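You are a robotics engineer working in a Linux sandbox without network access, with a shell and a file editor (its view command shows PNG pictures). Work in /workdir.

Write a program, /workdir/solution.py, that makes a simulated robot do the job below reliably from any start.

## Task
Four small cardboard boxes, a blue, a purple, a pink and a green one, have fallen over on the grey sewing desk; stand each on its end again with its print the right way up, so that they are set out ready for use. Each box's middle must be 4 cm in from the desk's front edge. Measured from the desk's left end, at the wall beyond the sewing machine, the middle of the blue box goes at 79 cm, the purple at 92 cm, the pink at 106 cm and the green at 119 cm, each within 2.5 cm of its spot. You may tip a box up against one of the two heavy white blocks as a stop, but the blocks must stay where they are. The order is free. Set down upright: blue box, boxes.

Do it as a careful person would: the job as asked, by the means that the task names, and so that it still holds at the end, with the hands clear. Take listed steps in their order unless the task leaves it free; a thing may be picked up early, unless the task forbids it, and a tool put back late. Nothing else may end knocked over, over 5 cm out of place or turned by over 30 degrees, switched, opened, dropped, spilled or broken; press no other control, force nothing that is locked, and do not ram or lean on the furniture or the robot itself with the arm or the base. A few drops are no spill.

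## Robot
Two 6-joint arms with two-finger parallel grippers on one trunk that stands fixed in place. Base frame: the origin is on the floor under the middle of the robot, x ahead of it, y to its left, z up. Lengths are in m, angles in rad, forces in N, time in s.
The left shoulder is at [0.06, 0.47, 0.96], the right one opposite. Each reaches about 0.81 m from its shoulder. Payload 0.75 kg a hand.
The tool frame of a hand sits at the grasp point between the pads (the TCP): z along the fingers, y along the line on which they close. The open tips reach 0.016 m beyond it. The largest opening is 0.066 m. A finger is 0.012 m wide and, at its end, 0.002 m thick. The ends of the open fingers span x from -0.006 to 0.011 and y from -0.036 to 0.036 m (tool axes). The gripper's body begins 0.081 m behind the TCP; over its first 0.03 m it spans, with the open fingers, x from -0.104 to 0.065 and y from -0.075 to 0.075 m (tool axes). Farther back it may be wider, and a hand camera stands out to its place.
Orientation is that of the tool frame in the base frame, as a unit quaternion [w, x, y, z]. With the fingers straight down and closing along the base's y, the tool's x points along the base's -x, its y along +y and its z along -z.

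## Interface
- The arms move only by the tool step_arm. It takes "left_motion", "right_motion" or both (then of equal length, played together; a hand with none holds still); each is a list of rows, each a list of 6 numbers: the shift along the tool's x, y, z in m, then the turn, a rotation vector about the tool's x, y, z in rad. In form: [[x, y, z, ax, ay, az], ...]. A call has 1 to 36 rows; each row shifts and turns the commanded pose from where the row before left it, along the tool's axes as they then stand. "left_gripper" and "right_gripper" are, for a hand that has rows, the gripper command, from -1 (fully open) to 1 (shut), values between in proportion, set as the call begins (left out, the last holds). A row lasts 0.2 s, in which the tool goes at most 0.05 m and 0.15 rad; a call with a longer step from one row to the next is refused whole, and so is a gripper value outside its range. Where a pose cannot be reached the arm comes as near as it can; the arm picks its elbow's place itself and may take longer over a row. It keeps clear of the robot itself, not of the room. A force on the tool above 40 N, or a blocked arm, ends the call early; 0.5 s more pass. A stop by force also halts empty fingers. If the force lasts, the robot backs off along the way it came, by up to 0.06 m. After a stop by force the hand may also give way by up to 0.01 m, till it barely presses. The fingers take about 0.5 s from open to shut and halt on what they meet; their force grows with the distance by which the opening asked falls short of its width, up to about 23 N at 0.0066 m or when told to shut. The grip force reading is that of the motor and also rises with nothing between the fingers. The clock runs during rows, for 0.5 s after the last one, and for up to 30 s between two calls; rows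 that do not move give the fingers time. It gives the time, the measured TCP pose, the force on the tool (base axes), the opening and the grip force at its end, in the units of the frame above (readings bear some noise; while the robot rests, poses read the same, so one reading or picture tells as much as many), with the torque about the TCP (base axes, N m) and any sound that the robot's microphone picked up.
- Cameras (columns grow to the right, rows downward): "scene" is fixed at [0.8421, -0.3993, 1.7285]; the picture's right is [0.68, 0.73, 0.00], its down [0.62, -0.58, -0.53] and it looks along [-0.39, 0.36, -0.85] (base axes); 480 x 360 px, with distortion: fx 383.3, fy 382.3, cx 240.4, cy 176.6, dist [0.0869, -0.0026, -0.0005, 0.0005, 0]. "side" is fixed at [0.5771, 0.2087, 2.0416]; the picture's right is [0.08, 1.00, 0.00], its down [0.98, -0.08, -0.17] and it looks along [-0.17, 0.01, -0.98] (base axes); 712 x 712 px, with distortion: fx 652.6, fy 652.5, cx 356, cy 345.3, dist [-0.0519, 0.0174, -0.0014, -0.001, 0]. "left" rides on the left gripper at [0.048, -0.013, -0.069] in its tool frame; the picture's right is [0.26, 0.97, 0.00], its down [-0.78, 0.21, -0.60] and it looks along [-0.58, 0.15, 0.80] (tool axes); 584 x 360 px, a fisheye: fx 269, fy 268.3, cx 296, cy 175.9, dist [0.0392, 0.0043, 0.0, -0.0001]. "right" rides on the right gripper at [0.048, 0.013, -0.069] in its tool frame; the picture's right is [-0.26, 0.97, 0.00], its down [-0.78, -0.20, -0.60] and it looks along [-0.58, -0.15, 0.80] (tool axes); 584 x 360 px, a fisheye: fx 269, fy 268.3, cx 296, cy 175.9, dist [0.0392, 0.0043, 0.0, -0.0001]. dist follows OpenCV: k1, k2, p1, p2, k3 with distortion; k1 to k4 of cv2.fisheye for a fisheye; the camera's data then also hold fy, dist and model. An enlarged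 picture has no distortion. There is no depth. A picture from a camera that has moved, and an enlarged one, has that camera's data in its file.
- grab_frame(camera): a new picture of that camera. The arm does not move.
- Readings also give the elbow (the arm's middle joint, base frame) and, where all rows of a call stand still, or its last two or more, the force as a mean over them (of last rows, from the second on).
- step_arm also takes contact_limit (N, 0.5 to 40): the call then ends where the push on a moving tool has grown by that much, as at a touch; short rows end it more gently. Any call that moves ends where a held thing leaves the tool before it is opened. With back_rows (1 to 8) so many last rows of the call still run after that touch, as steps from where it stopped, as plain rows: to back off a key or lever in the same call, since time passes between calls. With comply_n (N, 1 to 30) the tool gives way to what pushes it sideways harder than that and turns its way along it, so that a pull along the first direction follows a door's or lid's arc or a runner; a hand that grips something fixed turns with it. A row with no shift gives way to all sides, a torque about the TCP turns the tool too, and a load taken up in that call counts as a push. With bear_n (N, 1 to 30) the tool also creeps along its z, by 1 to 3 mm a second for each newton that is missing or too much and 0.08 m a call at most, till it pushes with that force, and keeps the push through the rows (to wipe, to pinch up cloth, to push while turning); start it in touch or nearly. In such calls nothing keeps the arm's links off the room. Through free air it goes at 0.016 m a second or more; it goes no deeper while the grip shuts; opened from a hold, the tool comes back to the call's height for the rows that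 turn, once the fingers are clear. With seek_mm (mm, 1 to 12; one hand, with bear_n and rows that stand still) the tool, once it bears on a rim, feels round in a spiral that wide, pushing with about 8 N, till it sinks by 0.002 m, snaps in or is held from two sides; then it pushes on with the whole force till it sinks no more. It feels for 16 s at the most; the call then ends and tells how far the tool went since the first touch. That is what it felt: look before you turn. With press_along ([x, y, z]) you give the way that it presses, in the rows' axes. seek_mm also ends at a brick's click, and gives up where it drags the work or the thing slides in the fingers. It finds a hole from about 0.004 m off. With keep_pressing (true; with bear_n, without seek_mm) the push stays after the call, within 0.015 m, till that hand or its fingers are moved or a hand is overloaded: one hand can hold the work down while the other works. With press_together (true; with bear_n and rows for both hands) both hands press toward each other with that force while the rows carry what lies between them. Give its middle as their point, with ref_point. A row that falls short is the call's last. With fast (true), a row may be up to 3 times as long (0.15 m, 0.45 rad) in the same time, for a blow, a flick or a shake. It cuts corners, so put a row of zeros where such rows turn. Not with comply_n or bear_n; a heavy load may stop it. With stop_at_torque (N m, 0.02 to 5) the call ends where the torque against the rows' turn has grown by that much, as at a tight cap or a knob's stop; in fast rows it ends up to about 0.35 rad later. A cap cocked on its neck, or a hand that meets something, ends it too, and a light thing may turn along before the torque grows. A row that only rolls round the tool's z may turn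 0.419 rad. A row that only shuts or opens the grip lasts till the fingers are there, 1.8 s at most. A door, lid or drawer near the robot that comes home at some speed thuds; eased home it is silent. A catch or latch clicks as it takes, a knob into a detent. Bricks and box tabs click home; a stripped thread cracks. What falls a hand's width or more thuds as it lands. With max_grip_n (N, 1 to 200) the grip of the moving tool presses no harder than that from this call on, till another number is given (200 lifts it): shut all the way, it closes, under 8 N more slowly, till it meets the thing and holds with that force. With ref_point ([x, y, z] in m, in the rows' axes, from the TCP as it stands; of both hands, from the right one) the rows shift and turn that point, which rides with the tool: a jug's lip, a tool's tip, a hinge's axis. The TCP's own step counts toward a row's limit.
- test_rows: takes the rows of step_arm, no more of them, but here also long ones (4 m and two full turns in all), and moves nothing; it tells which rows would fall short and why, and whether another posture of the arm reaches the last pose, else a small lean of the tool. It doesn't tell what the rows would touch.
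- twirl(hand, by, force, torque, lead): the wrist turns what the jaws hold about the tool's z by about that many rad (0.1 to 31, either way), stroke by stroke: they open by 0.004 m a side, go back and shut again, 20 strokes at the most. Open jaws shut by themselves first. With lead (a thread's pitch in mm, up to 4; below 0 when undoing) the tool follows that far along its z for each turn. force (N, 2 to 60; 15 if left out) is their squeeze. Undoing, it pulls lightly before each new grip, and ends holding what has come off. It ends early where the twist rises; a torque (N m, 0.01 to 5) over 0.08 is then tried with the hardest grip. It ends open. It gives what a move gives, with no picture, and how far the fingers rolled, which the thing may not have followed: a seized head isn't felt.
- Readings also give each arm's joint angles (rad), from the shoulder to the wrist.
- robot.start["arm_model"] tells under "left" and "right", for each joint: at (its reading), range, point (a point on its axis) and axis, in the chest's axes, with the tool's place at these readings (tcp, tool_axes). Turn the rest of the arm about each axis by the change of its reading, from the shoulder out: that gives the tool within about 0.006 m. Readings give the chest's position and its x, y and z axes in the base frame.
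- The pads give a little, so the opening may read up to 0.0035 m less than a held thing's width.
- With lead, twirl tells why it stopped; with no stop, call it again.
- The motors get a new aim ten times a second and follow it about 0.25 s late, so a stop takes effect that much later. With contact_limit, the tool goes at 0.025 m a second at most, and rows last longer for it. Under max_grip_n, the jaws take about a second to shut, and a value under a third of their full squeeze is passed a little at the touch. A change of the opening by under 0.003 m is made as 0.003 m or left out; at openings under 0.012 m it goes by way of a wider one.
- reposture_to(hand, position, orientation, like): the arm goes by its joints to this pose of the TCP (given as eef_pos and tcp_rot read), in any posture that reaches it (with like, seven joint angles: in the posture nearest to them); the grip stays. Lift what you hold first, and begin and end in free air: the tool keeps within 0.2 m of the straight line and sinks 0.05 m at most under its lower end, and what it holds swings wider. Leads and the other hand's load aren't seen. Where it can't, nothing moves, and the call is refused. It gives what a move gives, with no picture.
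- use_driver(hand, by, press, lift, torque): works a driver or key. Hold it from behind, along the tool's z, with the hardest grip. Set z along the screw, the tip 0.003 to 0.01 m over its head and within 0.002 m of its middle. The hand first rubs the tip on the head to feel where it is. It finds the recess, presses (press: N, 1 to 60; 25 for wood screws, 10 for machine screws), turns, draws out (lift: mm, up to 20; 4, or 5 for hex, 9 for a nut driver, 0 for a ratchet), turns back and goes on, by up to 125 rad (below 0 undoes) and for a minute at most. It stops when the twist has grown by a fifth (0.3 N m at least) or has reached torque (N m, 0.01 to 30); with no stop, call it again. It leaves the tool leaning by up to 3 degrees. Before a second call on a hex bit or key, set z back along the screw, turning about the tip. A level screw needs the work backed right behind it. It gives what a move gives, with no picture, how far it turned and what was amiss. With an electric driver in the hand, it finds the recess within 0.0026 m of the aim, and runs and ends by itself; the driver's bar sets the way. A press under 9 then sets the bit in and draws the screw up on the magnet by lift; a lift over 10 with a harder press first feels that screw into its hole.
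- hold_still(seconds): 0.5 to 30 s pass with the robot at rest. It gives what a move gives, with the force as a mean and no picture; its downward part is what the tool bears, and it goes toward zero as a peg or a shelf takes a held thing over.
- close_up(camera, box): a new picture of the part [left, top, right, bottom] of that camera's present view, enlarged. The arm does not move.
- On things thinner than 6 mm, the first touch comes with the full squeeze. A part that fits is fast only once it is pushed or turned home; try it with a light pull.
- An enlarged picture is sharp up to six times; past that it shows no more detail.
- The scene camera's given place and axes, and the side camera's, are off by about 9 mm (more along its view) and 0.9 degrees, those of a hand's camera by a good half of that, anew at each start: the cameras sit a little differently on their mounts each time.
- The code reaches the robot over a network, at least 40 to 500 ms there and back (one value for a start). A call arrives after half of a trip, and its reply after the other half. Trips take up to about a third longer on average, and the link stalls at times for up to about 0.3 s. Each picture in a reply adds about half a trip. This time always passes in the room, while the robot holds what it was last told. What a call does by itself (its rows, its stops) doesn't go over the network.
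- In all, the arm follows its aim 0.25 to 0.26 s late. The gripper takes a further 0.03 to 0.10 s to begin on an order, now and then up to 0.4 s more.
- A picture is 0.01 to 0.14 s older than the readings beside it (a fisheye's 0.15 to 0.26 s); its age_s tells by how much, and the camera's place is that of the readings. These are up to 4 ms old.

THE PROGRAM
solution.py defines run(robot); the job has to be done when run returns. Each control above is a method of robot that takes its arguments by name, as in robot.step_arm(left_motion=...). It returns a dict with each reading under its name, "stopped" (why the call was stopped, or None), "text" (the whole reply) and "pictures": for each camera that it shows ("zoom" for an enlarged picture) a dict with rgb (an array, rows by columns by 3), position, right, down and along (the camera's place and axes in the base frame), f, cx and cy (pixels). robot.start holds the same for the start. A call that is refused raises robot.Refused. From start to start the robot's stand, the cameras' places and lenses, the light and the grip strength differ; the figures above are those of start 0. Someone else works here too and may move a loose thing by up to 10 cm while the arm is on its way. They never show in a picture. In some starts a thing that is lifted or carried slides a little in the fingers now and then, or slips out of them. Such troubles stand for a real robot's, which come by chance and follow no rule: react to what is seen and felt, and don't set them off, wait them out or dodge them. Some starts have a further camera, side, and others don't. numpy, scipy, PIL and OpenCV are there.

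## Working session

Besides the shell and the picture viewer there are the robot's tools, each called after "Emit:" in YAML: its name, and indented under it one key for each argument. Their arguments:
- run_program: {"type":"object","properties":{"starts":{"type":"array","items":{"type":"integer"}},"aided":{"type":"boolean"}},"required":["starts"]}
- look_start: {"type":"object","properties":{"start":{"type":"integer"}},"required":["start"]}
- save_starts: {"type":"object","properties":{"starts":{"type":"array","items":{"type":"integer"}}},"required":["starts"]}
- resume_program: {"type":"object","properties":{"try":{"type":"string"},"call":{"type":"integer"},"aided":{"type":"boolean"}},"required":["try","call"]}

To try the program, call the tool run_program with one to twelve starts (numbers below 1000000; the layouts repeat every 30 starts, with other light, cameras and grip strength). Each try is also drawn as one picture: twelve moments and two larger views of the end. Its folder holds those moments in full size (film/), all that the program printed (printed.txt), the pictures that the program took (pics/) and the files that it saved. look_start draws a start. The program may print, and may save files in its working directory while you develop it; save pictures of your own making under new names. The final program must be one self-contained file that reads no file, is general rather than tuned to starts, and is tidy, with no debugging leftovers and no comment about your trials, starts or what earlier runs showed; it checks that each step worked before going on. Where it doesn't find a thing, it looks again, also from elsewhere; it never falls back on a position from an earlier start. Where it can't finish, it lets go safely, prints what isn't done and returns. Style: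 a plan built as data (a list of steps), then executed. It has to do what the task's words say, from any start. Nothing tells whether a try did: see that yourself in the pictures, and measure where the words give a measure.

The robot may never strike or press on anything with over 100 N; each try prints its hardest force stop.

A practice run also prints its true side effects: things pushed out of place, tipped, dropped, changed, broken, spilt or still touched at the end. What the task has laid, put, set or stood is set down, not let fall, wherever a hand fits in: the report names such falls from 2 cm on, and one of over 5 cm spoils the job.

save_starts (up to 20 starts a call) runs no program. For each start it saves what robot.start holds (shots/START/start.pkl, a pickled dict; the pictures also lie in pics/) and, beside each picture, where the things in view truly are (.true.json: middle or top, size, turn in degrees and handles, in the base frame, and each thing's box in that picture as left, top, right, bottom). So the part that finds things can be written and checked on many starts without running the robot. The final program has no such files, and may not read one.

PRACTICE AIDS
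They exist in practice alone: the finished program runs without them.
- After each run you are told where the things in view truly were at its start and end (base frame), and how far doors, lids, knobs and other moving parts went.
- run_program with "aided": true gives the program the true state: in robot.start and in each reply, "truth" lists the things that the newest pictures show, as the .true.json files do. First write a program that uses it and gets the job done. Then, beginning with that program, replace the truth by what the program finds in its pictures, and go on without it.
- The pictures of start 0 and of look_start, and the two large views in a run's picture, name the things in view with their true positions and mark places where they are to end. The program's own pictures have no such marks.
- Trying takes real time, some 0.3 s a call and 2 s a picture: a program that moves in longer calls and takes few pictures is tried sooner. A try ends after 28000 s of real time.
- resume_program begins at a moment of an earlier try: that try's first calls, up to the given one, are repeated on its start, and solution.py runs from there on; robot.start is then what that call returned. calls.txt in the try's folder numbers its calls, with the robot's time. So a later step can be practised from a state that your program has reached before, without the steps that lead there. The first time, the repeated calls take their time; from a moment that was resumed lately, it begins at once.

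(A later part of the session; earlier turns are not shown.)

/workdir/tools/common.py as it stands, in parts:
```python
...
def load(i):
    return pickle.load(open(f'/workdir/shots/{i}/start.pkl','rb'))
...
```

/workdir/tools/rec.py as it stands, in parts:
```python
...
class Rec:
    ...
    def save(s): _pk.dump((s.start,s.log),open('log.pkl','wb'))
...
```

View /workdir/runs/024_start51/film.png

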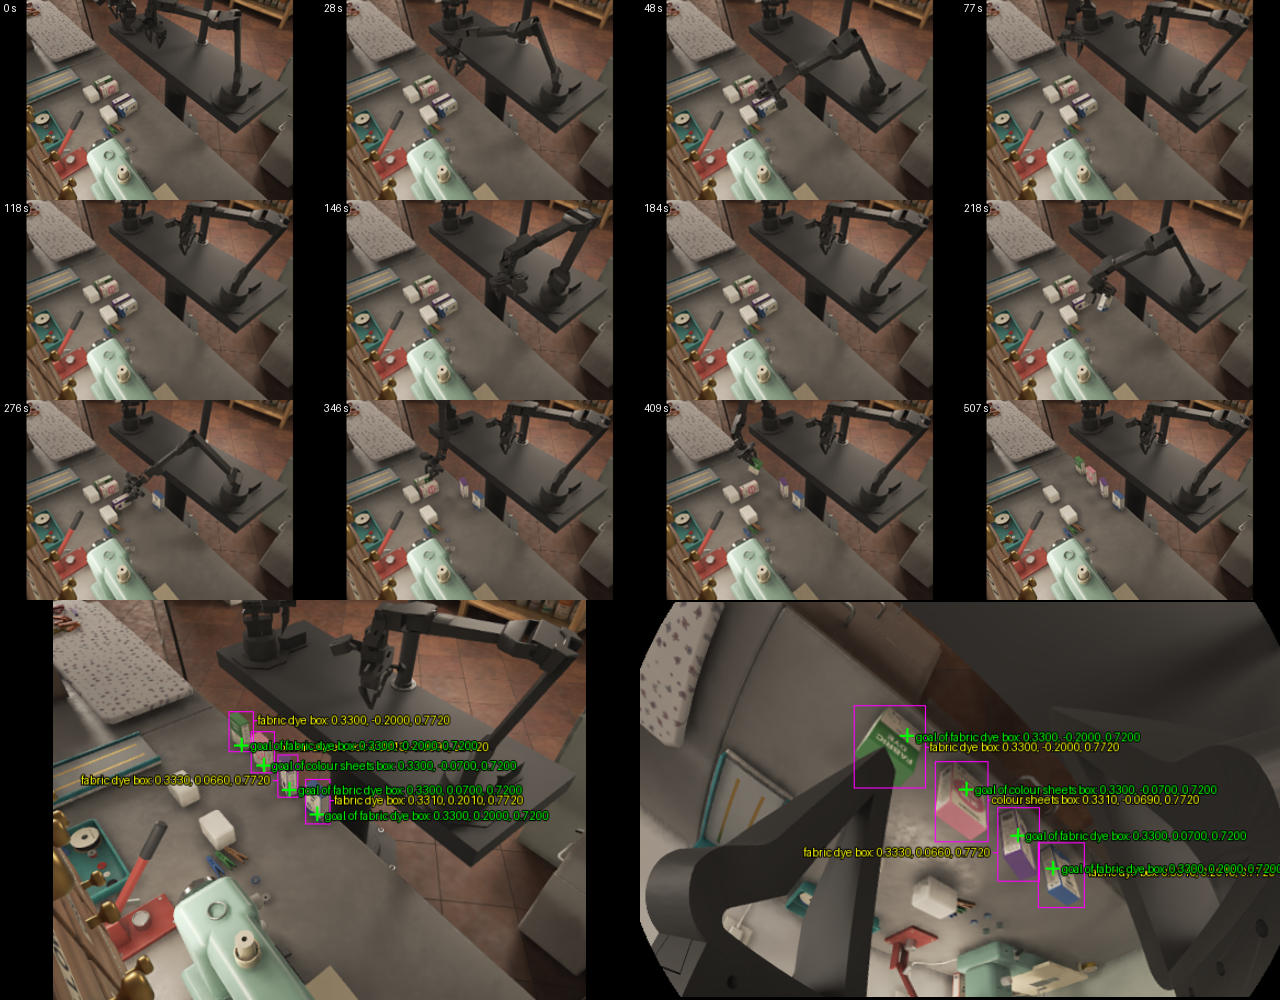

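```bash
cd /workdir && cat > tools/ends.py <<'EOF'
"""usage: ends.py RUN [first count] -> view/ends.png: the last scene close-up of each try, cut to the row of boxes"""
import sys, glob, json, re
import numpy as np
from PIL import Image, ImageDraw
run = int(sys.argv[1])
dirs = sorted(glob.glob(f"runs/{run:03d}_start*"), key=lambda d: int(d.split("start")[1]))
if len(sys.argv) > 2:
    dirs = dirs[int(sys.argv[2]):int(sys.argv[2]) + int(sys.argv[3])]
W, H = 500, 330
sheet = Image.new("RGB", (3 * W, H * ((len(dirs) + 2) // 3)))
for i, d in enumerate(dirs):
    f = sorted(glob.glob(d + "/pics/*_zoom.json"))[-1]
    c = json.load(open(f))
    im = Image.open(f[:-4] + "png")
    pts = np.array([(x, y, z) for x in (0.31, 0.35) for y in (-0.24, 0.29) for z in (0.72, 0.83)]) - c["position"]
    u = c["cx"] + c["f"] * (pts @ c["right"]) / (pts @ c["along"])
    v = c["cy"] + c["f"] * (pts @ c["down"]) / (pts @ c["along"])
    im = im.crop((int(u.min()) - 10, int(v.min()) - 10, int(u.max()) + 10, int(v.max()) + 10))
    s = min(W / im.width, H / im.height)
    im = im.resize((int(im.width * s), int(im.height * s)), Image.LANCZOS)
    ImageDraw.Draw(im).text((4, 4), d.split("_")[-1], fill="yellow")
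    sheet.paste(im, (W * (i % 3), H * (i // 3)))
sheet.save("view/ends.png")
EOF
python3 tools/ends.py 24
```

```text
(no output)
```

View /workdir/view/ends.png

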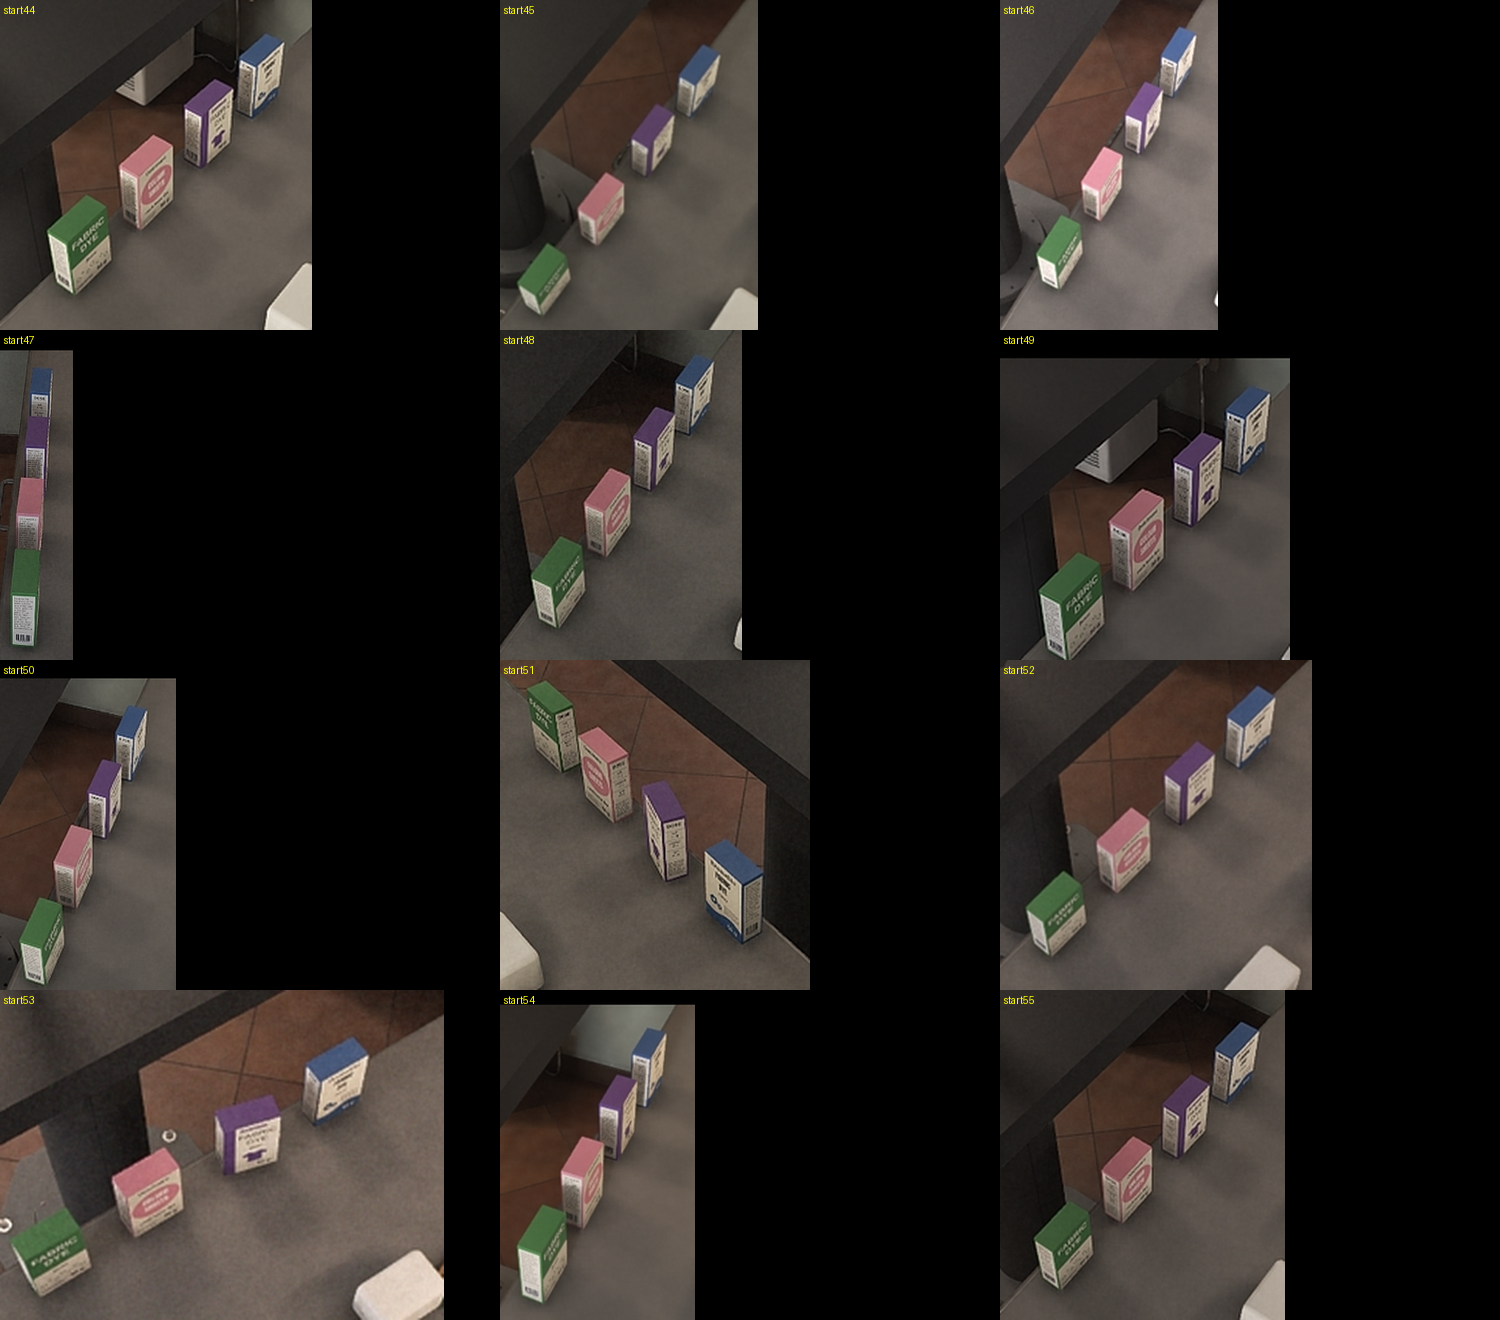

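```bash
cd /workdir && ls runs/024_start47/pics | grep png | tail -12 && python3 - <<'EOF'
from PIL import Image
import glob
fs = sorted(glob.glob('runs/024_start47/pics/*_zoom.png'))[-2:-1]
film = Image.open('runs/024_start47/film.png').crop((640, 600, 1280, 1000))
z = Image.open(fs[0]); print(z.size)
z.thumbnail((800, 800))
hands = [Image.open(sorted(glob.glob(f'runs/024_start47/pics/*_{s}.png'))[-1]) for s in ('left', 'right')]
sheet = Image.new('RGB', (1440, 1160))
sheet.paste(z, (0, 0)); sheet.paste(film, (800, 0)); sheet.paste(hands[0], (800, 400)); sheet.paste(hands[1], (800, 770))
sheet.save('view/m.png')
EOF
```

```text
251_right.png
253_zoom.png
254_zoom.png
255_right.png
257_zoom.png
258_zoom.png
259_right.png
261_zoom.png
262_zoom.png
263_right.png
269_zoom.png
270_zoom.png
(712, 712)
```

View /workdir/view/m.png

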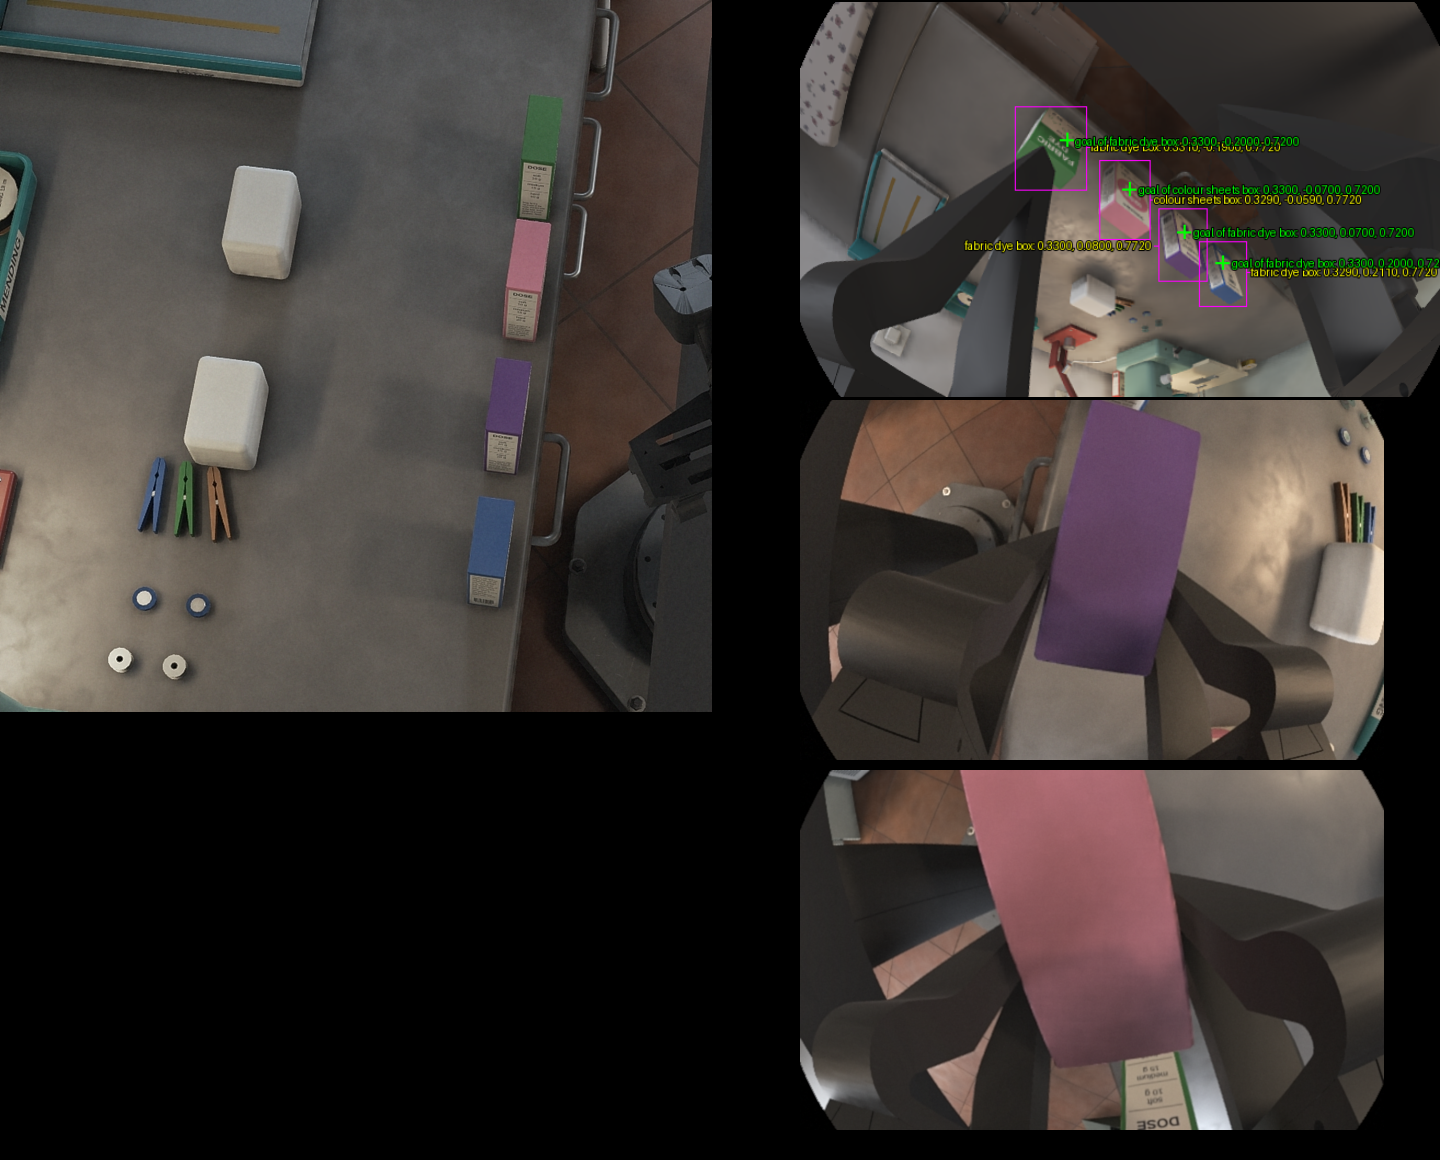

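Emit:
run_program:
  starts: [56,57,58,59,7361,19482,88213,204775,391046,517838,742919,905127]

```text
start 56: the program ran to its end; ended at 390 s after 226 calls; force stops 0; side effects: none; picture: runs/025_start56/film.png
truly, at the start (base frame, m): fabric dye box middle [0.487, 0.126, 0.755], turned 92.0 degrees; desk front top [0.42, 0.18, 0.72], turned -90.0 degrees; fabric dye box middle [0.489, -0.13, 0.755], turned 88.0 degrees; fabric dye box middle [0.49, 0.07, 0.755], turned 159.0 degrees; colour sheets box middle [0.49, -0.07, 0.755], turned -167.0 degrees
truly, at the end (base frame, m): fabric dye box middle [0.329, 0.203, 0.772], turned 90.0 degrees; desk front top [0.42, 0.18, 0.72], turned -90.0 degrees; fabric dye box middle [0.331, -0.196, 0.772], turned -90.0 degrees; fabric dye box middle [0.331, 0.073, 0.772], turned -90.0 degrees; colour sheets box middle [0.329, -0.066, 0.772], turned -90.0 degrees
truly, parts that move: clothes peg jaw turns from 0 (shut) to 18 (open) degrees: -0 at the start, -0 to -0 on the way, -0 at the end; right sewing drawer slides from 0 (shut) to 360 (open) mm: 0 at the start, 0 to 0 on the way, 0 at the end; clothes peg jaw turns from 0 (shut) to 18 (open) degrees: -0 at the start, -0 to -0 on the way, -0 at the end; clothes peg jaw turns from 0 (shut) to 18 (open) degrees: -0 at the start, -0 to -0 on the way, -0 at the end; contact plate of the iron dock slides from 0 (shut) to 4 (open) mm: -0 at the start, -0 to -0 on the way, -0 at the end; stitch dial turns from 0 (shut) to 180 (open) degrees: 0 at the start, 0 to 0 on the way, 0 at the end; clutch dial turns from 0 (shut) to 90 (open) degrees: 0 at the start, 0 to 0 on the way, 0 at the end; sewing machine switch turns from 0 (shut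) to 50 (open) degrees: -0 at the start, -0 to -0 on the way, -0 at the end
all four boxes stand on their spots

start 57: the program ran to its end; ended at 484 s after 237 calls; force stops 0; side effects: none; picture: runs/025_start57/film.png
truly, at the start (base frame, m): fabric dye box middle [0.487, 0.126, 0.755], turned 92.0 degrees; desk front top [0.42, 0.18, 0.72], turned -90.0 degrees; fabric dye box middle [0.489, -0.13, 0.755], turned 88.0 degrees; fabric dye box middle [0.49, 0.07, 0.755], turned 159.0 degrees; colour sheets box middle [0.49, -0.07, 0.755], turned -167.0 degrees; salt block middle [0.59, -0.1, 0.75], turned -90.0 degrees
truly, at the end (base frame, m): fabric dye box middle [0.331, 0.207, 0.772], turned 90.0 degrees; desk front top [0.42, 0.18, 0.72], turned -90.0 degrees; fabric dye box middle [0.328, -0.191, 0.772], turned -90.0 degrees; fabric dye box middle [0.332, 0.076, 0.772], turned -89.0 degrees; colour sheets box middle [0.329, -0.062, 0.772], turned -90.0 degrees
truly, parts that move: clothes peg jaw turns from 0 (shut) to 18 (open) degrees: -0 at the start, -0 to -0 on the way, -0 at the end; right sewing drawer slides from 0 (shut) to 360 (open) mm: 0 at the start, 0 to 0 on the way, 0 at the end; clothes peg jaw turns from 0 (shut) to 18 (open) degrees: -0 at the start, -0 to -0 on the way, -0 at the end; clothes peg jaw turns from 0 (shut) to 18 (open) degrees: -0 at the start, -0 to -0 on the way, -0 at the end; contact plate of the iron dock slides from 0 (shut) to 4 (open) mm: -0 at the start, -0 to -0 on the way, -0 at the end; stitch dial turns from 0 (shut) to 180 (open) degrees: 0 at the start, 0 to 0 on the way, 0 at the end; clutch dial turns from 0 (shut) to 90 (open) degrees: 0 at the start, 0 to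 0 on the way, 0 at the end; sewing machine switch turns from 0 (shut) to 50 (open) degrees: -0 at the start, -0 to -0 on the way, -0 at the end
all four boxes stand on their spots

start 58: the program ran to its end; ended at 425 s after 238 calls; force stops 0; side effects: none; picture: runs/025_start58/film.png
truly, at the start (base frame, m): fabric dye box middle [0.487, 0.126, 0.755], turned -88.0 degrees; desk front top [0.42, 0.18, 0.72], turned -90.0 degrees; fabric dye box middle [0.489, -0.13, 0.755], turned 88.0 degrees; fabric dye box middle [0.49, 0.07, 0.755], turned 159.0 degrees; colour sheets box middle [0.49, -0.07, 0.755], turned -167.0 degrees; salt block middle [0.59, -0.1, 0.75], turned -90.0 degrees; salt block middle [0.59, 0.1, 0.75], turned -90.0 degrees; clothes peg middle [0.585, 0.179, 0.725], turned -74.0 degrees; clothes peg jaw middle [0.594, 0.18, 0.725], turned to -0.0 degrees (shut 0.0, open 18.0)
truly, at the end (base frame, m): fabric dye box middle [0.329, 0.211, 0.772], turned 90.0 degrees; desk front top [0.42, 0.18, 0.72], turned -90.0 degrees; fabric dye box middle [0.329, -0.19, 0.772], turned -90.0 degrees; fabric dye box middle [0.33, 0.08, 0.772], turned 1.0 degrees; colour sheets box middle [0.327, -0.058, 0.772], turned -90.0 degrees
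truly, parts that move: clothes peg jaw turns from 0 (shut) to 18 (open) degrees: -0 at the start, -0 to -0 on the way, -0 at the end; clothes peg jaw turns from 0 (shut) to 18 (open) degrees: -0 at the start, -0 to -0 on the way, -0 at the end; right sewing drawer slides from 0 (shut) to 360 (open) mm: 0 at the start, 0 to 0 on the way, 0 at the end; clothes peg jaw turns from 0 (shut) to 18 (open) degrees: -0 at the start, -0 to -0 on the way, -0 at the end; clothes peg jaw turns from 0 (shut) to 18 (open) degrees: -0 at the start, -0 to -0 on the way, -0 at the end; contact plate of the iron dock slides from 0 (shut) to 4 (open) mm: -0 at the start, -0 to -0 on the way, -0 at the end; top desk drawer slides from 0 (shut) to 400 (open) mm: 0 at the start, 0 to 0 on the way, 0 at the end; stitch dial turns from 0 (shut) to 180 (open) degrees: 0 at the start, 0 to 0 on the way, 0 at the end
all four boxes stand on their spots

start 59: the program ran to its end; ended at 385 s after 227 calls; force stops 0; side effects: none; picture: runs/025_start59/film.png
truly, at the start (base frame, m): fabric dye box middle [0.487, 0.126, 0.755], turned 92.0 degrees; desk front top [0.42, 0.18, 0.72], turned -90.0 degrees; fabric dye box middle [0.489, -0.13, 0.755], turned 88.0 degrees; fabric dye box middle [0.49, 0.07, 0.755], turned 159.0 degrees; colour sheets box middle [0.49, -0.07, 0.755], turned -167.0 degrees; salt block middle [0.59, 0.1, 0.75], turned -90.0 degrees; clothes peg middle [0.585, 0.179, 0.725], turned -74.0 degrees; clothes peg jaw middle [0.594, 0.18, 0.725], turned to -0.0 degrees (shut 0.0, open 18.0); salt block middle [0.59, -0.1, 0.75], turned -90.0 degrees
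truly, at the end (base frame, m): fabric dye box middle [0.329, 0.202, 0.772], turned 90.0 degrees; desk front top [0.42, 0.18, 0.72], turned -90.0 degrees; fabric dye box middle [0.332, -0.197, 0.772], turned -90.0 degrees; fabric dye box middle [0.333, 0.073, 0.772], turned -90.0 degrees; colour sheets box middle [0.335, -0.066, 0.772], turned -90.0 degrees
truly, parts that move: clothes peg jaw turns from 0 (shut) to 18 (open) degrees: -0 at the start, -0 to -0 on the way, -0 at the end; clothes peg jaw turns from 0 (shut) to 18 (open) degrees: -0 at the start, -0 to -0 on the way, -0 at the end; right sewing drawer slides from 0 (shut) to 360 (open) mm: 0 at the start, 0 to 0 on the way, 0 at the end; clothes peg jaw turns from 0 (shut) to 18 (open) degrees: -0 at the start, -0 to -0 on the way, -0 at the end; clothes peg jaw turns from 0 (shut) to 18 (open) degrees: -0 at the start, -0 to -0 on the way, -0 at the end; contact plate of the iron dock slides from 0 (shut) to 4 (open) mm: -0 at the start, -0 to -0 on the way, -0 at the end; stitch dial turns from 0 (shut) to 180 (open) degrees: 0 at the start, 0 to 0 on the way, 0 at the end; clutch dial turns from 0 (shut) to 90 (open) degrees: 0 at the start, 0 to 0 on the way, 0 at the end
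all four boxes stand on their spots

start 7361: the program ran to its end; ended at 355 s after 233 calls; force stops 0; side effects: none; picture: runs/025_start7361/film.png
truly, at the start (base frame, m): fabric dye box middle [0.487, 0.126, 0.755], turned -88.0 degrees; desk front top [0.42, 0.18, 0.72], turned -90.0 degrees; fabric dye box middle [0.489, -0.13, 0.755], turned 1.0 degrees; fabric dye box middle [0.49, 0.07, 0.755], turned 159.0 degrees; colour sheets box middle [0.49, -0.07, 0.755], turned -167.0 degrees
truly, at the end (base frame, m): fabric dye box middle [0.329, 0.199, 0.772], turned 90.0 degrees; desk front top [0.42, 0.18, 0.72], turned -90.0 degrees; fabric dye box middle [0.333, -0.2, 0.772], turned -90.0 degrees; fabric dye box middle [0.331, 0.068, 0.772], turned 30.0 degrees; colour sheets box middle [0.329, -0.07, 0.772], turned -90.0 degrees
truly, parts that move: clothes peg jaw turns from 0 (shut) to 18 (open) degrees: -0 at the start, -0 to -0 on the way, -0 at the end; right sewing drawer slides from 0 (shut) to 360 (open) mm: 0 at the start, 0 to 0 on the way, 0 at the end; clothes peg jaw turns from 0 (shut) to 18 (open) degrees: -0 at the start, -0 to -0 on the way, -0 at the end; clothes peg jaw turns from 0 (shut) to 18 (open) degrees: -0 at the start, -0 to -0 on the way, -0 at the end; contact plate of the iron dock slides from 0 (shut) to 4 (open) mm: -0 at the start, -0 to -0 on the way, -0 at the end; stitch dial turns from 0 (shut) to 180 (open) degrees: 0 at the start, 0 to 0 on the way, 0 at the end; clutch dial turns from 0 (shut) to 90 (open) degrees: 0 at the start, 0 to 0 on the way, 0 at the end; sewing machine switch turns from 0 (shut) to 50 (open) degrees: -0 at the start, -0 to -0 on the way, -0 at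 the end
all four boxes stand on their spots

start 19482: the program ran to its end; ended at 369 s after 235 calls; force stops 0; side effects: none; picture: runs/025_start19482/film.png
truly, at the start (base frame, m): fabric dye box middle [0.487, 0.176, 0.755], turned -88.0 degrees; desk front top [0.42, 0.23, 0.72], turned -90.0 degrees; fabric dye box middle [0.489, -0.08, 0.755], turned 88.0 degrees; fabric dye box middle [0.49, 0.12, 0.755], turned 159.0 degrees; colour sheets box middle [0.49, -0.02, 0.755], turned -167.0 degrees; salt block middle [0.59, 0.15, 0.75], turned -90.0 degrees; clothes peg middle [0.585, 0.229, 0.725], turned -74.0 degrees; salt block middle [0.59, -0.05, 0.75], turned -90.0 degrees; clothes peg jaw middle [0.594, 0.23, 0.725], turned to -0.0 degrees (shut 0.0, open 18.0)
truly, at the end (base frame, m): fabric dye box middle [0.328, 0.248, 0.772], turned 90.0 degrees; desk front top [0.42, 0.23, 0.72], turned -90.0 degrees; fabric dye box middle [0.328, -0.149, 0.772], turned -90.0 degrees; fabric dye box middle [0.331, 0.118, 0.772], turned -90.0 degrees; colour sheets box middle [0.328, -0.02, 0.772], turned -89.0 degrees
truly, parts that move: clothes peg jaw turns from 0 (shut) to 18 (open) degrees: -0 at the start, -0 to -0 on the way, -0 at the end; clothes peg jaw turns from 0 (shut) to 18 (open) degrees: -0 at the start, -0 to -0 on the way, -0 at the end; right sewing drawer slides from 0 (shut) to 360 (open) mm: 0 at the start, 0 to 0 on the way, 0 at the end; clothes peg jaw turns from 0 (shut) to 18 (open) degrees: -0 at the start, -0 to -0 on the way, -0 at the end; clothes peg jaw turns from 0 (shut) to 18 (open) degrees: -0 at the start, -0 to -0 on the way, -0 at the end; contact plate of the iron dock slides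 from 0 (shut) to 4 (open) mm: -0 at the start, -0 to -0 on the way, -0 at the end; top desk drawer slides from 0 (shut) to 400 (open) mm: 0 at the start, 0 to 0 on the way, 0 at the end; stitch dial turns from 0 (shut) to 180 (open) degrees: 0 at the start, 0 to 0 on the way, 0 at the end
all four boxes stand on their spots

start 88213: the program ran to its end; ended at 472 s after 227 calls; force stops 0; side effects: none; picture: runs/025_start88213/film.png
truly, at the start (base frame, m): fabric dye box middle [0.487, 0.126, 0.755], turned 92.0 degrees; desk front top [0.42, 0.18, 0.72], turned -90.0 degrees; fabric dye box middle [0.489, -0.13, 0.755], turned 88.0 degrees; fabric dye box middle [0.49, 0.07, 0.755], turned 159.0 degrees; colour sheets box middle [0.49, -0.07, 0.755], turned -167.0 degrees
truly, at the end (base frame, m): fabric dye box middle [0.328, 0.201, 0.772], turned 90.0 degrees; desk front top [0.42, 0.18, 0.72], turned -90.0 degrees; fabric dye box middle [0.332, -0.196, 0.772], turned -90.0 degrees; fabric dye box middle [0.33, 0.071, 0.772], turned -91.0 degrees; colour sheets box middle [0.331, -0.067, 0.772], turned -90.0 degrees
truly, parts that move: clothes peg jaw turns from 0 (shut) to 18 (open) degrees: -0 at the start, -0 to -0 on the way, -0 at the end; right sewing drawer slides from 0 (shut) to 360 (open) mm: 0 at the start, 0 to 0 on the way, 0 at the end; clothes peg jaw turns from 0 (shut) to 18 (open) degrees: -0 at the start, -0 to -0 on the way, -0 at the end; clothes peg jaw turns from 0 (shut) to 18 (open) degrees: -0 at the start, -0 to -0 on the way, -0 at the end; contact plate of the iron dock slides from 0 (shut) to 4 (open) mm: -0 at the start, -0 to -0 on the way, -0 at the end; stitch dial turns from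 0 (shut) to 180 (open) degrees: 0 at the start, 0 to 0 on the way, 0 at the end; clutch dial turns from 0 (shut) to 90 (open) degrees: 0 at the start, 0 to 0 on the way, 0 at the end; sewing machine switch turns from 0 (shut) to 50 (open) degrees: -0 at the start, -0 to -0 on the way, -0 at the end
all four boxes stand on their spots

start 204775: the program ran to its end; ended at 373 s after 227 calls; force stops 0; side effects: none; picture: runs/025_start204775/film.png
truly, at the start (base frame, m): fabric dye box middle [0.487, 0.126, 0.755], turned 92.0 degrees; desk front top [0.42, 0.18, 0.72], turned -90.0 degrees; fabric dye box middle [0.489, -0.13, 0.755], turned 88.0 degrees; fabric dye box middle [0.49, 0.07, 0.755], turned 159.0 degrees; colour sheets box middle [0.49, -0.07, 0.755], turned -167.0 degrees; salt block middle [0.59, 0.1, 0.75], turned -90.0 degrees
truly, at the end (base frame, m): fabric dye box middle [0.328, 0.199, 0.772], turned 90.0 degrees; desk front top [0.42, 0.18, 0.72], turned -90.0 degrees; fabric dye box middle [0.327, -0.201, 0.772], turned -89.0 degrees; fabric dye box middle [0.329, 0.067, 0.772], turned 90.0 degrees; colour sheets box middle [0.331, -0.069, 0.772], turned -90.0 degrees
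truly, parts that move: clothes peg jaw turns from 0 (shut) to 18 (open) degrees: -0 at the start, -0 to -0 on the way, -0 at the end; right sewing drawer slides from 0 (shut) to 360 (open) mm: 0 at the start, 0 to 0 on the way, 0 at the end; clothes peg jaw turns from 0 (shut) to 18 (open) degrees: -0 at the start, -0 to -0 on the way, -0 at the end; clothes peg jaw turns from 0 (shut) to 18 (open) degrees: -0 at the start, -0 to -0 on the way, -0 at the end; contact plate of the iron dock slides from 0 (shut) to 4 (open) mm: -0 at the start, -0 to -0 on the way, -0 at the end; stitch dial turns from 0 (shut) to 180 (open) degrees: 0 at the start, 0 to 0 on the way, 0 at the end; clutch dial turns from 0 (shut) to 90 (open) degrees: 0 at the start, 0 to 0 on the way, 0 at the end; sewing machine switch turns from 0 (shut) to 50 (open) degrees: -0 at the start, -0 to -0 on the way, -0 at the end
all four boxes stand on their spots

start 391046: the program ran to its end; ended at 433 s after 225 calls; force stops 0; side effects: none; picture: runs/025_start391046/film.png
truly, at the start (base frame, m): fabric dye box middle [0.487, 0.126, 0.755], turned -88.0 degrees; desk front top [0.42, 0.18, 0.72], turned -90.0 degrees; fabric dye box middle [0.489, -0.13, 0.755], turned 88.0 degrees; fabric dye box middle [0.49, 0.07, 0.755], turned 159.0 degrees; colour sheets box middle [0.49, -0.07, 0.755], turned -167.0 degrees; salt block middle [0.59, -0.1, 0.75], turned -90.0 degrees; salt block middle [0.59, 0.1, 0.75], turned -90.0 degrees; clothes peg middle [0.585, 0.179, 0.725], turned -74.0 degrees; clothes peg jaw middle [0.594, 0.18, 0.725], turned to -0.0 degrees (shut 0.0, open 18.0)
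truly, at the end (base frame, m): fabric dye box middle [0.328, 0.206, 0.772], turned 91.0 degrees; desk front top [0.42, 0.18, 0.72], turned -90.0 degrees; fabric dye box middle [0.325, -0.196, 0.772], turned -90.0 degrees; fabric dye box middle [0.328, 0.076, 0.772], turned -90.0 degrees; colour sheets box middle [0.328, -0.064, 0.772], turned -90.0 degrees
truly, parts that move: clothes peg jaw turns from 0 (shut) to 18 (open) degrees: -0 at the start, -0 to -0 on the way, -0 at the end; clothes peg jaw turns from 0 (shut) to 18 (open) degrees: -0 at the start, -0 to -0 on the way, -0 at the end; right sewing drawer slides from 0 (shut) to 360 (open) mm: 0 at the start, 0 to 0 on the way, 0 at the end; clothes peg jaw turns from 0 (shut) to 18 (open) degrees: -0 at the start, -0 to -0 on the way, -0 at the end; clothes peg jaw turns from 0 (shut) to 18 (open) degrees: -0 at the start, -0 to -0 on the way, -0 at the end; contact plate of the iron dock slides from 0 (shut) to 4 (open) mm: -0 at the start, -0 to -0 on the way, -0 at the end; stitch dial turns from 0 (shut) to 180 (open) degrees: 0 at the start, 0 to 0 on the way, 0 at the end; clutch dial turns from 0 (shut) to 90 (open) degrees: 0 at the start, 0 to 0 on the way, 0 at the end
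all four boxes stand on their spots

start 517838: the program ran to its end; ended at 448 s after 225 calls; force stops 0; side effects: none; picture: runs/025_start517838/film.png
truly, at the start (base frame, m): fabric dye box middle [0.487, 0.126, 0.755], turned 92.0 degrees; desk front top [0.42, 0.18, 0.72], turned -90.0 degrees; fabric dye box middle [0.489, -0.13, 0.755], turned 88.0 degrees; fabric dye box middle [0.49, 0.07, 0.755], turned 159.0 degrees; colour sheets box middle [0.49, -0.07, 0.755], turned -167.0 degrees; salt block middle [0.59, -0.1, 0.75], turned -90.0 degrees; salt block middle [0.59, 0.1, 0.75], turned -90.0 degrees
truly, at the end (base frame, m): fabric dye box middle [0.332, 0.206, 0.772], turned 90.0 degrees; desk front top [0.42, 0.18, 0.72], turned -90.0 degrees; fabric dye box middle [0.329, -0.193, 0.772], turned -90.0 degrees; fabric dye box middle [0.331, 0.076, 0.772], turned -90.0 degrees; colour sheets box middle [0.331, -0.064, 0.772], turned -90.0 degrees
truly, parts that move: clothes peg jaw turns from 0 (shut) to 18 (open) degrees: -0 at the start, -0 to -0 on the way, -0 at the end; right sewing drawer slides from 0 (shut) to 360 (open) mm: 0 at the start, 0 to 0 on the way, 0 at the end; clothes peg jaw turns from 0 (shut) to 18 (open) degrees: -0 at the start, -0 to -0 on the way, -0 at the end; clothes peg jaw turns from 0 (shut) to 18 (open) degrees: -0 at the start, -0 to -0 on the way, -0 at the end; contact plate of the iron dock slides from 0 (shut) to 4 (open) mm: -0 at the start, -0 to -0 on the way, -0 at the end; stitch dial turns from 0 (shut) to 180 (open) degrees: 0 at the start, 0 to 0 on the way, 0 at the end; clutch dial turns from 0 (shut) to 90 (open) degrees: 0 at the start, 0 to 0 on the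 way, 0 at the end; sewing machine switch turns from 0 (shut) to 50 (open) degrees: -0 at the start, -0 to -0 on the way, -0 at the end
all four boxes stand on their spots

start 742919: the program ran to its end; ended at 358 s after 233 calls; force stops 0; side effects: none; picture: runs/025_start742919/film.png
truly, at the start (base frame, m): fabric dye box middle [0.487, 0.126, 0.755], turned 92.0 degrees; desk front top [0.42, 0.18, 0.72], turned -90.0 degrees; fabric dye box middle [0.489, -0.13, 0.755], turned 88.0 degrees; fabric dye box middle [0.49, 0.07, 0.755], turned 159.0 degrees; colour sheets box middle [0.49, -0.07, 0.755], turned -167.0 degrees; salt block middle [0.59, -0.1, 0.75], turned -90.0 degrees; salt block middle [0.59, 0.1, 0.75], turned -90.0 degrees; clothes peg middle [0.585, 0.179, 0.725], turned -74.0 degrees; clothes peg jaw middle [0.594, 0.18, 0.725], turned to -0.0 degrees (shut 0.0, open 18.0)
truly, at the end (base frame, m): fabric dye box middle [0.325, 0.203, 0.772], turned 89.0 degrees; desk front top [0.42, 0.18, 0.72], turned -90.0 degrees; fabric dye box middle [0.33, -0.197, 0.772], turned -90.0 degrees; fabric dye box middle [0.326, 0.073, 0.772], turned -90.0 degrees; colour sheets box middle [0.328, -0.068, 0.772], turned -90.0 degrees
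truly, parts that move: clothes peg jaw turns from 0 (shut) to 18 (open) degrees: -0 at the start, -0 to -0 on the way, -0 at the end; clothes peg jaw turns from 0 (shut) to 18 (open) degrees: -0 at the start, -0 to -0 on the way, -0 at the end; right sewing drawer slides from 0 (shut) to 360 (open) mm: 0 at the start, 0 to 0 on the way, 0 at the end; clothes peg jaw turns from 0 (shut) to 18 (open) degrees: -0 at the start, -0 to -0 on the way, -0 at the end; clothes peg jaw turns from 0 (shut) to 18 (open) degrees: -0 at the start, -0 to -0 on the way, -0 at the end; contact plate of the iron dock slides from 0 (shut) to 4 (open) mm: -0 at the start, -0 to -0 on the way, -0 at the end; stitch dial turns from 0 (shut) to 180 (open) degrees: 0 at the start, 0 to 0 on the way, 0 at the end; clutch dial turns from 0 (shut) to 90 (open) degrees: 0 at the start, 0 to 0 on the way, 0 at the end
all four boxes stand on their spots

start 905127: the program ran to its end; ended at 378 s after 228 calls; force stops 0; side effects: none; picture: runs/025_start905127/film.png
truly, at the start (base frame, m): fabric dye box middle [0.487, 0.126, 0.755], turned 92.0 degrees; desk front top [0.42, 0.18, 0.72], turned -90.0 degrees; fabric dye box middle [0.489, -0.13, 0.755], turned 1.0 degrees; fabric dye box middle [0.49, 0.07, 0.755], turned 159.0 degrees; colour sheets box middle [0.49, -0.07, 0.755], turned -167.0 degrees; salt block middle [0.59, 0.1, 0.75], turned -90.0 degrees; clothes peg middle [0.585, 0.179, 0.725], turned -74.0 degrees; clothes peg jaw middle [0.594, 0.18, 0.725], turned to -0.0 degrees (shut 0.0, open 18.0); salt block middle [0.59, -0.1, 0.75], turned -90.0 degrees
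truly, at the end (base frame, m): fabric dye box middle [0.331, 0.201, 0.772], turned 91.0 degrees; desk front top [0.42, 0.18, 0.72], turned -90.0 degrees; fabric dye box middle [0.331, -0.199, 0.772], turned -90.0 degrees; fabric dye box middle [0.33, 0.071, 0.772], turned -105.0 degrees; colour sheets box middle [0.33, -0.069, 0.772], turned -90.0 degrees
truly, parts that move: clothes peg jaw turns from 0 (shut) to 18 (open) degrees: -0 at the start, -0 to -0 on the way, -0 at the end; clothes peg jaw turns from 0 (shut) to 18 (open) degrees: -0 at the start, -0 to -0 on the way, -0 at the end; right sewing drawer slides from 0 (shut) to 360 (open) mm: 0 at the start, 0 to 0 on the way, 0 at the end; clothes peg jaw turns from 0 (shut) to 18 (open) degrees: -0 at the start, -0 to -0 on the way, -0 at the end; clothes peg jaw turns from 0 (shut) to 18 (open) degrees: -0 at the start, -0 to -0 on the way, -0 at the end; contact plate of the iron dock slides from 0 (shut) to 4 (open) mm: -0 at the start, -0 to -0 on the way, -0 at the end; stitch dial turns from 0 (shut) to 180 (open) degrees: 0 at the start, 0 to 0 on the way, 0 at the end; clutch dial turns from 0 (shut) to 90 (open) degrees: 0 at the start, 0 to 0 on the way, 0 at the end
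all four boxes stand on their spots
```

```bash
cd /workdir; cp solution.py /tmp/solution_run25.py; python3 tools/ends.py 25
```

```text
(no output)
```

View /workdir/view/ends.png

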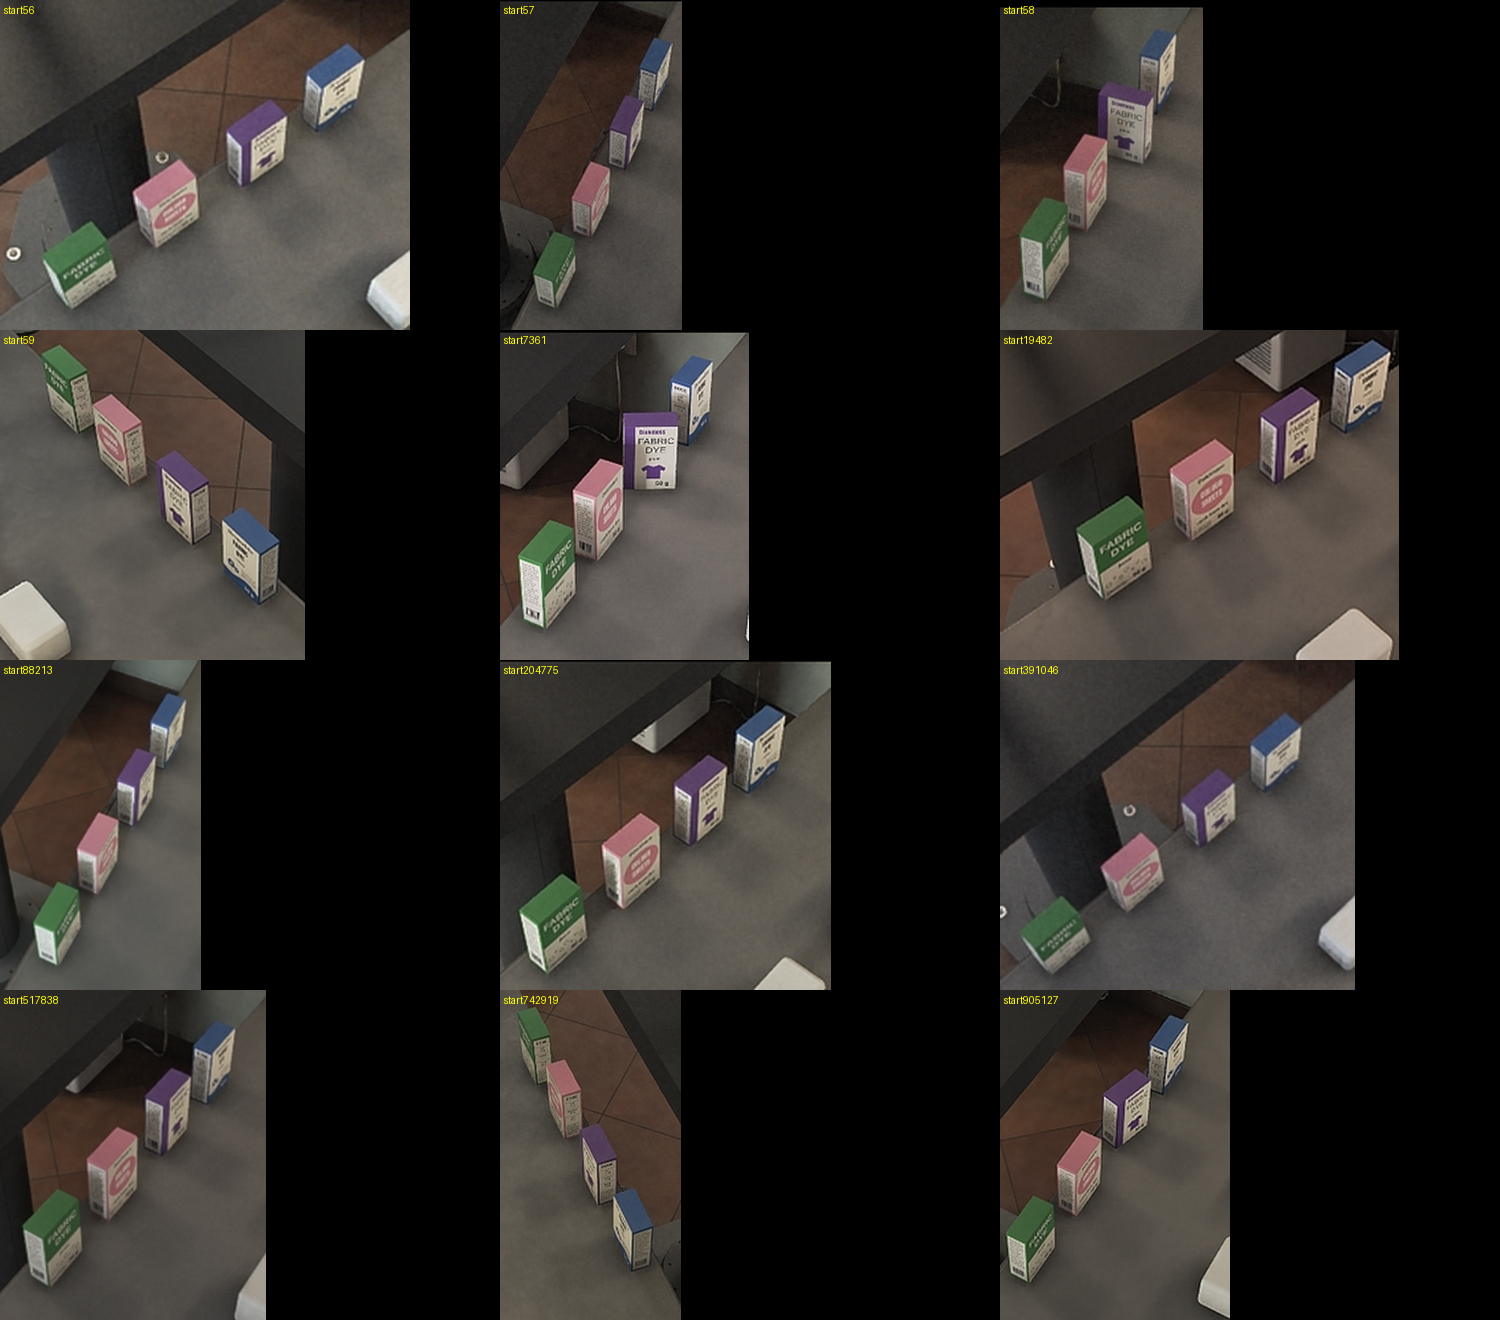

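```bash
cd /workdir && sed -n 1,3p runs/025_start58/calls.txt | cut -c1-200; for s in 58 7361; do echo == $s; grep -n -E "max_grip_n|grab_frame" runs/025_start$s/calls.txt | cut -c1-110 | sed -n 17,60p | awk '{printf "%s | ", $0} END {print ""}' | cut -c1-2500; done
```

```text
1 3.4 s step_arm
2 6.9 s step_arm
3 7.2 s close_up
== 58
56:56 155.4 s grab_frame | 62:62 176.3 s grab_frame | 67:67 180.7 s grab_frame | 75:75 191.1 s grab_frame | 79:79 194.0 s grab_frame | 83:83 200.9 s grab_frame | 87:87 206.6 s grab_frame | 91:91 211.6 s grab_frame | 95:95 214.5 s grab_frame | 105:105 241.8 s grab_frame | 109:109 245.1 s grab_frame | 117:117 255.8 s grab_frame | 121:121 258.7 s grab_frame | 125:125 262.2 s grab_frame | 129:129 266.2 s grab_frame | 133:133 271.1 s grab_frame | 137:137 274.4 s grab_frame | 141:141 280.0 s grab_frame | 145:145 283.5 s grab_frame | 154:154 307.1 s grab_frame | 158:158 310.3 s grab_frame | 166:166 321.0 s grab_frame | 170:170 324.4 s grab_frame | 174:174 332.6 s grab_frame | 178:178 335.7 s grab_frame | 182:182 341.7 s grab_frame | 187:187 345.7 s grab_frame | 196:196 372.9 s grab_frame | 200:200 376.0 s grab_frame | 208:208 386.6 s grab_frame | 212:212 389.3 s grab_frame | 216:216 393.2 s grab_frame | 220:220 398.8 s grab_frame | 224:224 404.1 s grab_frame | 228:228 407.9 s grab_frame | 232:232 410.7 s grab_frame | 
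== 7361
54:54 139.0 s grab_frame | 61:61 159.1 s grab_frame | 65:65 161.1 s grab_frame | 73:73 169.9 s grab_frame | 77:77 171.4 s grab_frame | 81:81 175.6 s grab_frame | 85:85 179.4 s grab_frame | 89:89 182.7 s grab_frame | 93:93 184.2 s grab_frame | 103:103 210.1 s grab_frame | 107:107 212.1 s grab_frame | 115:115 220.6 s grab_frame | 119:119 222.2 s grab_frame | 123:123 225.3 s grab_frame | 127:127 227.8 s grab_frame | 131:131 230.0 s grab_frame | 135:135 234.6 s grab_frame | 139:139 237.9 s grab_frame | 143:143 239.4 s grab_frame | 152:152 262.5 s grab_frame | 156:156 264.5 s grab_frame | 165:165 274.1 s grab_frame | 169:169 276.2 s grab_frame | 173:173 282.2 s grab_frame | 177:177 284.4 s grab_frame | 181:181 289.3 s grab_frame | 185:185 290.8 s grab_frame | 194:194 314.9 s grab_frame | 198:198 316.8 s grab_frame | 206:206 325.2 s grab_frame | 210:210 326.9 s grab_frame | 214:214 333.9 s grab_frame | 218:218 336.1 s grab_frame | 222:222 339.4 s grab_frame | 227:227 342.0 s grab_frame | 
```

```bash
cd /workdir && python3 - <<'EOF'
from PIL import Image, ImageDraw
import glob
sheet = Image.new('RGB', (1460, 4 * 225 + 0))
for row, s in enumerate((58, 7361)):
    fs = sorted(glob.glob(f'runs/025_start{s}/pics/*_left.png'))[-8:]
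    for i, f in enumerate(fs):
        im = Image.open(f).resize((365, 225)); ImageDraw.Draw(im).text((3, 3), f"{s} {f.split('/')[-1]}", fill='yellow')
        sheet.paste(im, (365 * (i % 4), 225 * (2 * row + i // 4)))
sheet.save('view/m.png')
EOF
```

```text
(no output)
```

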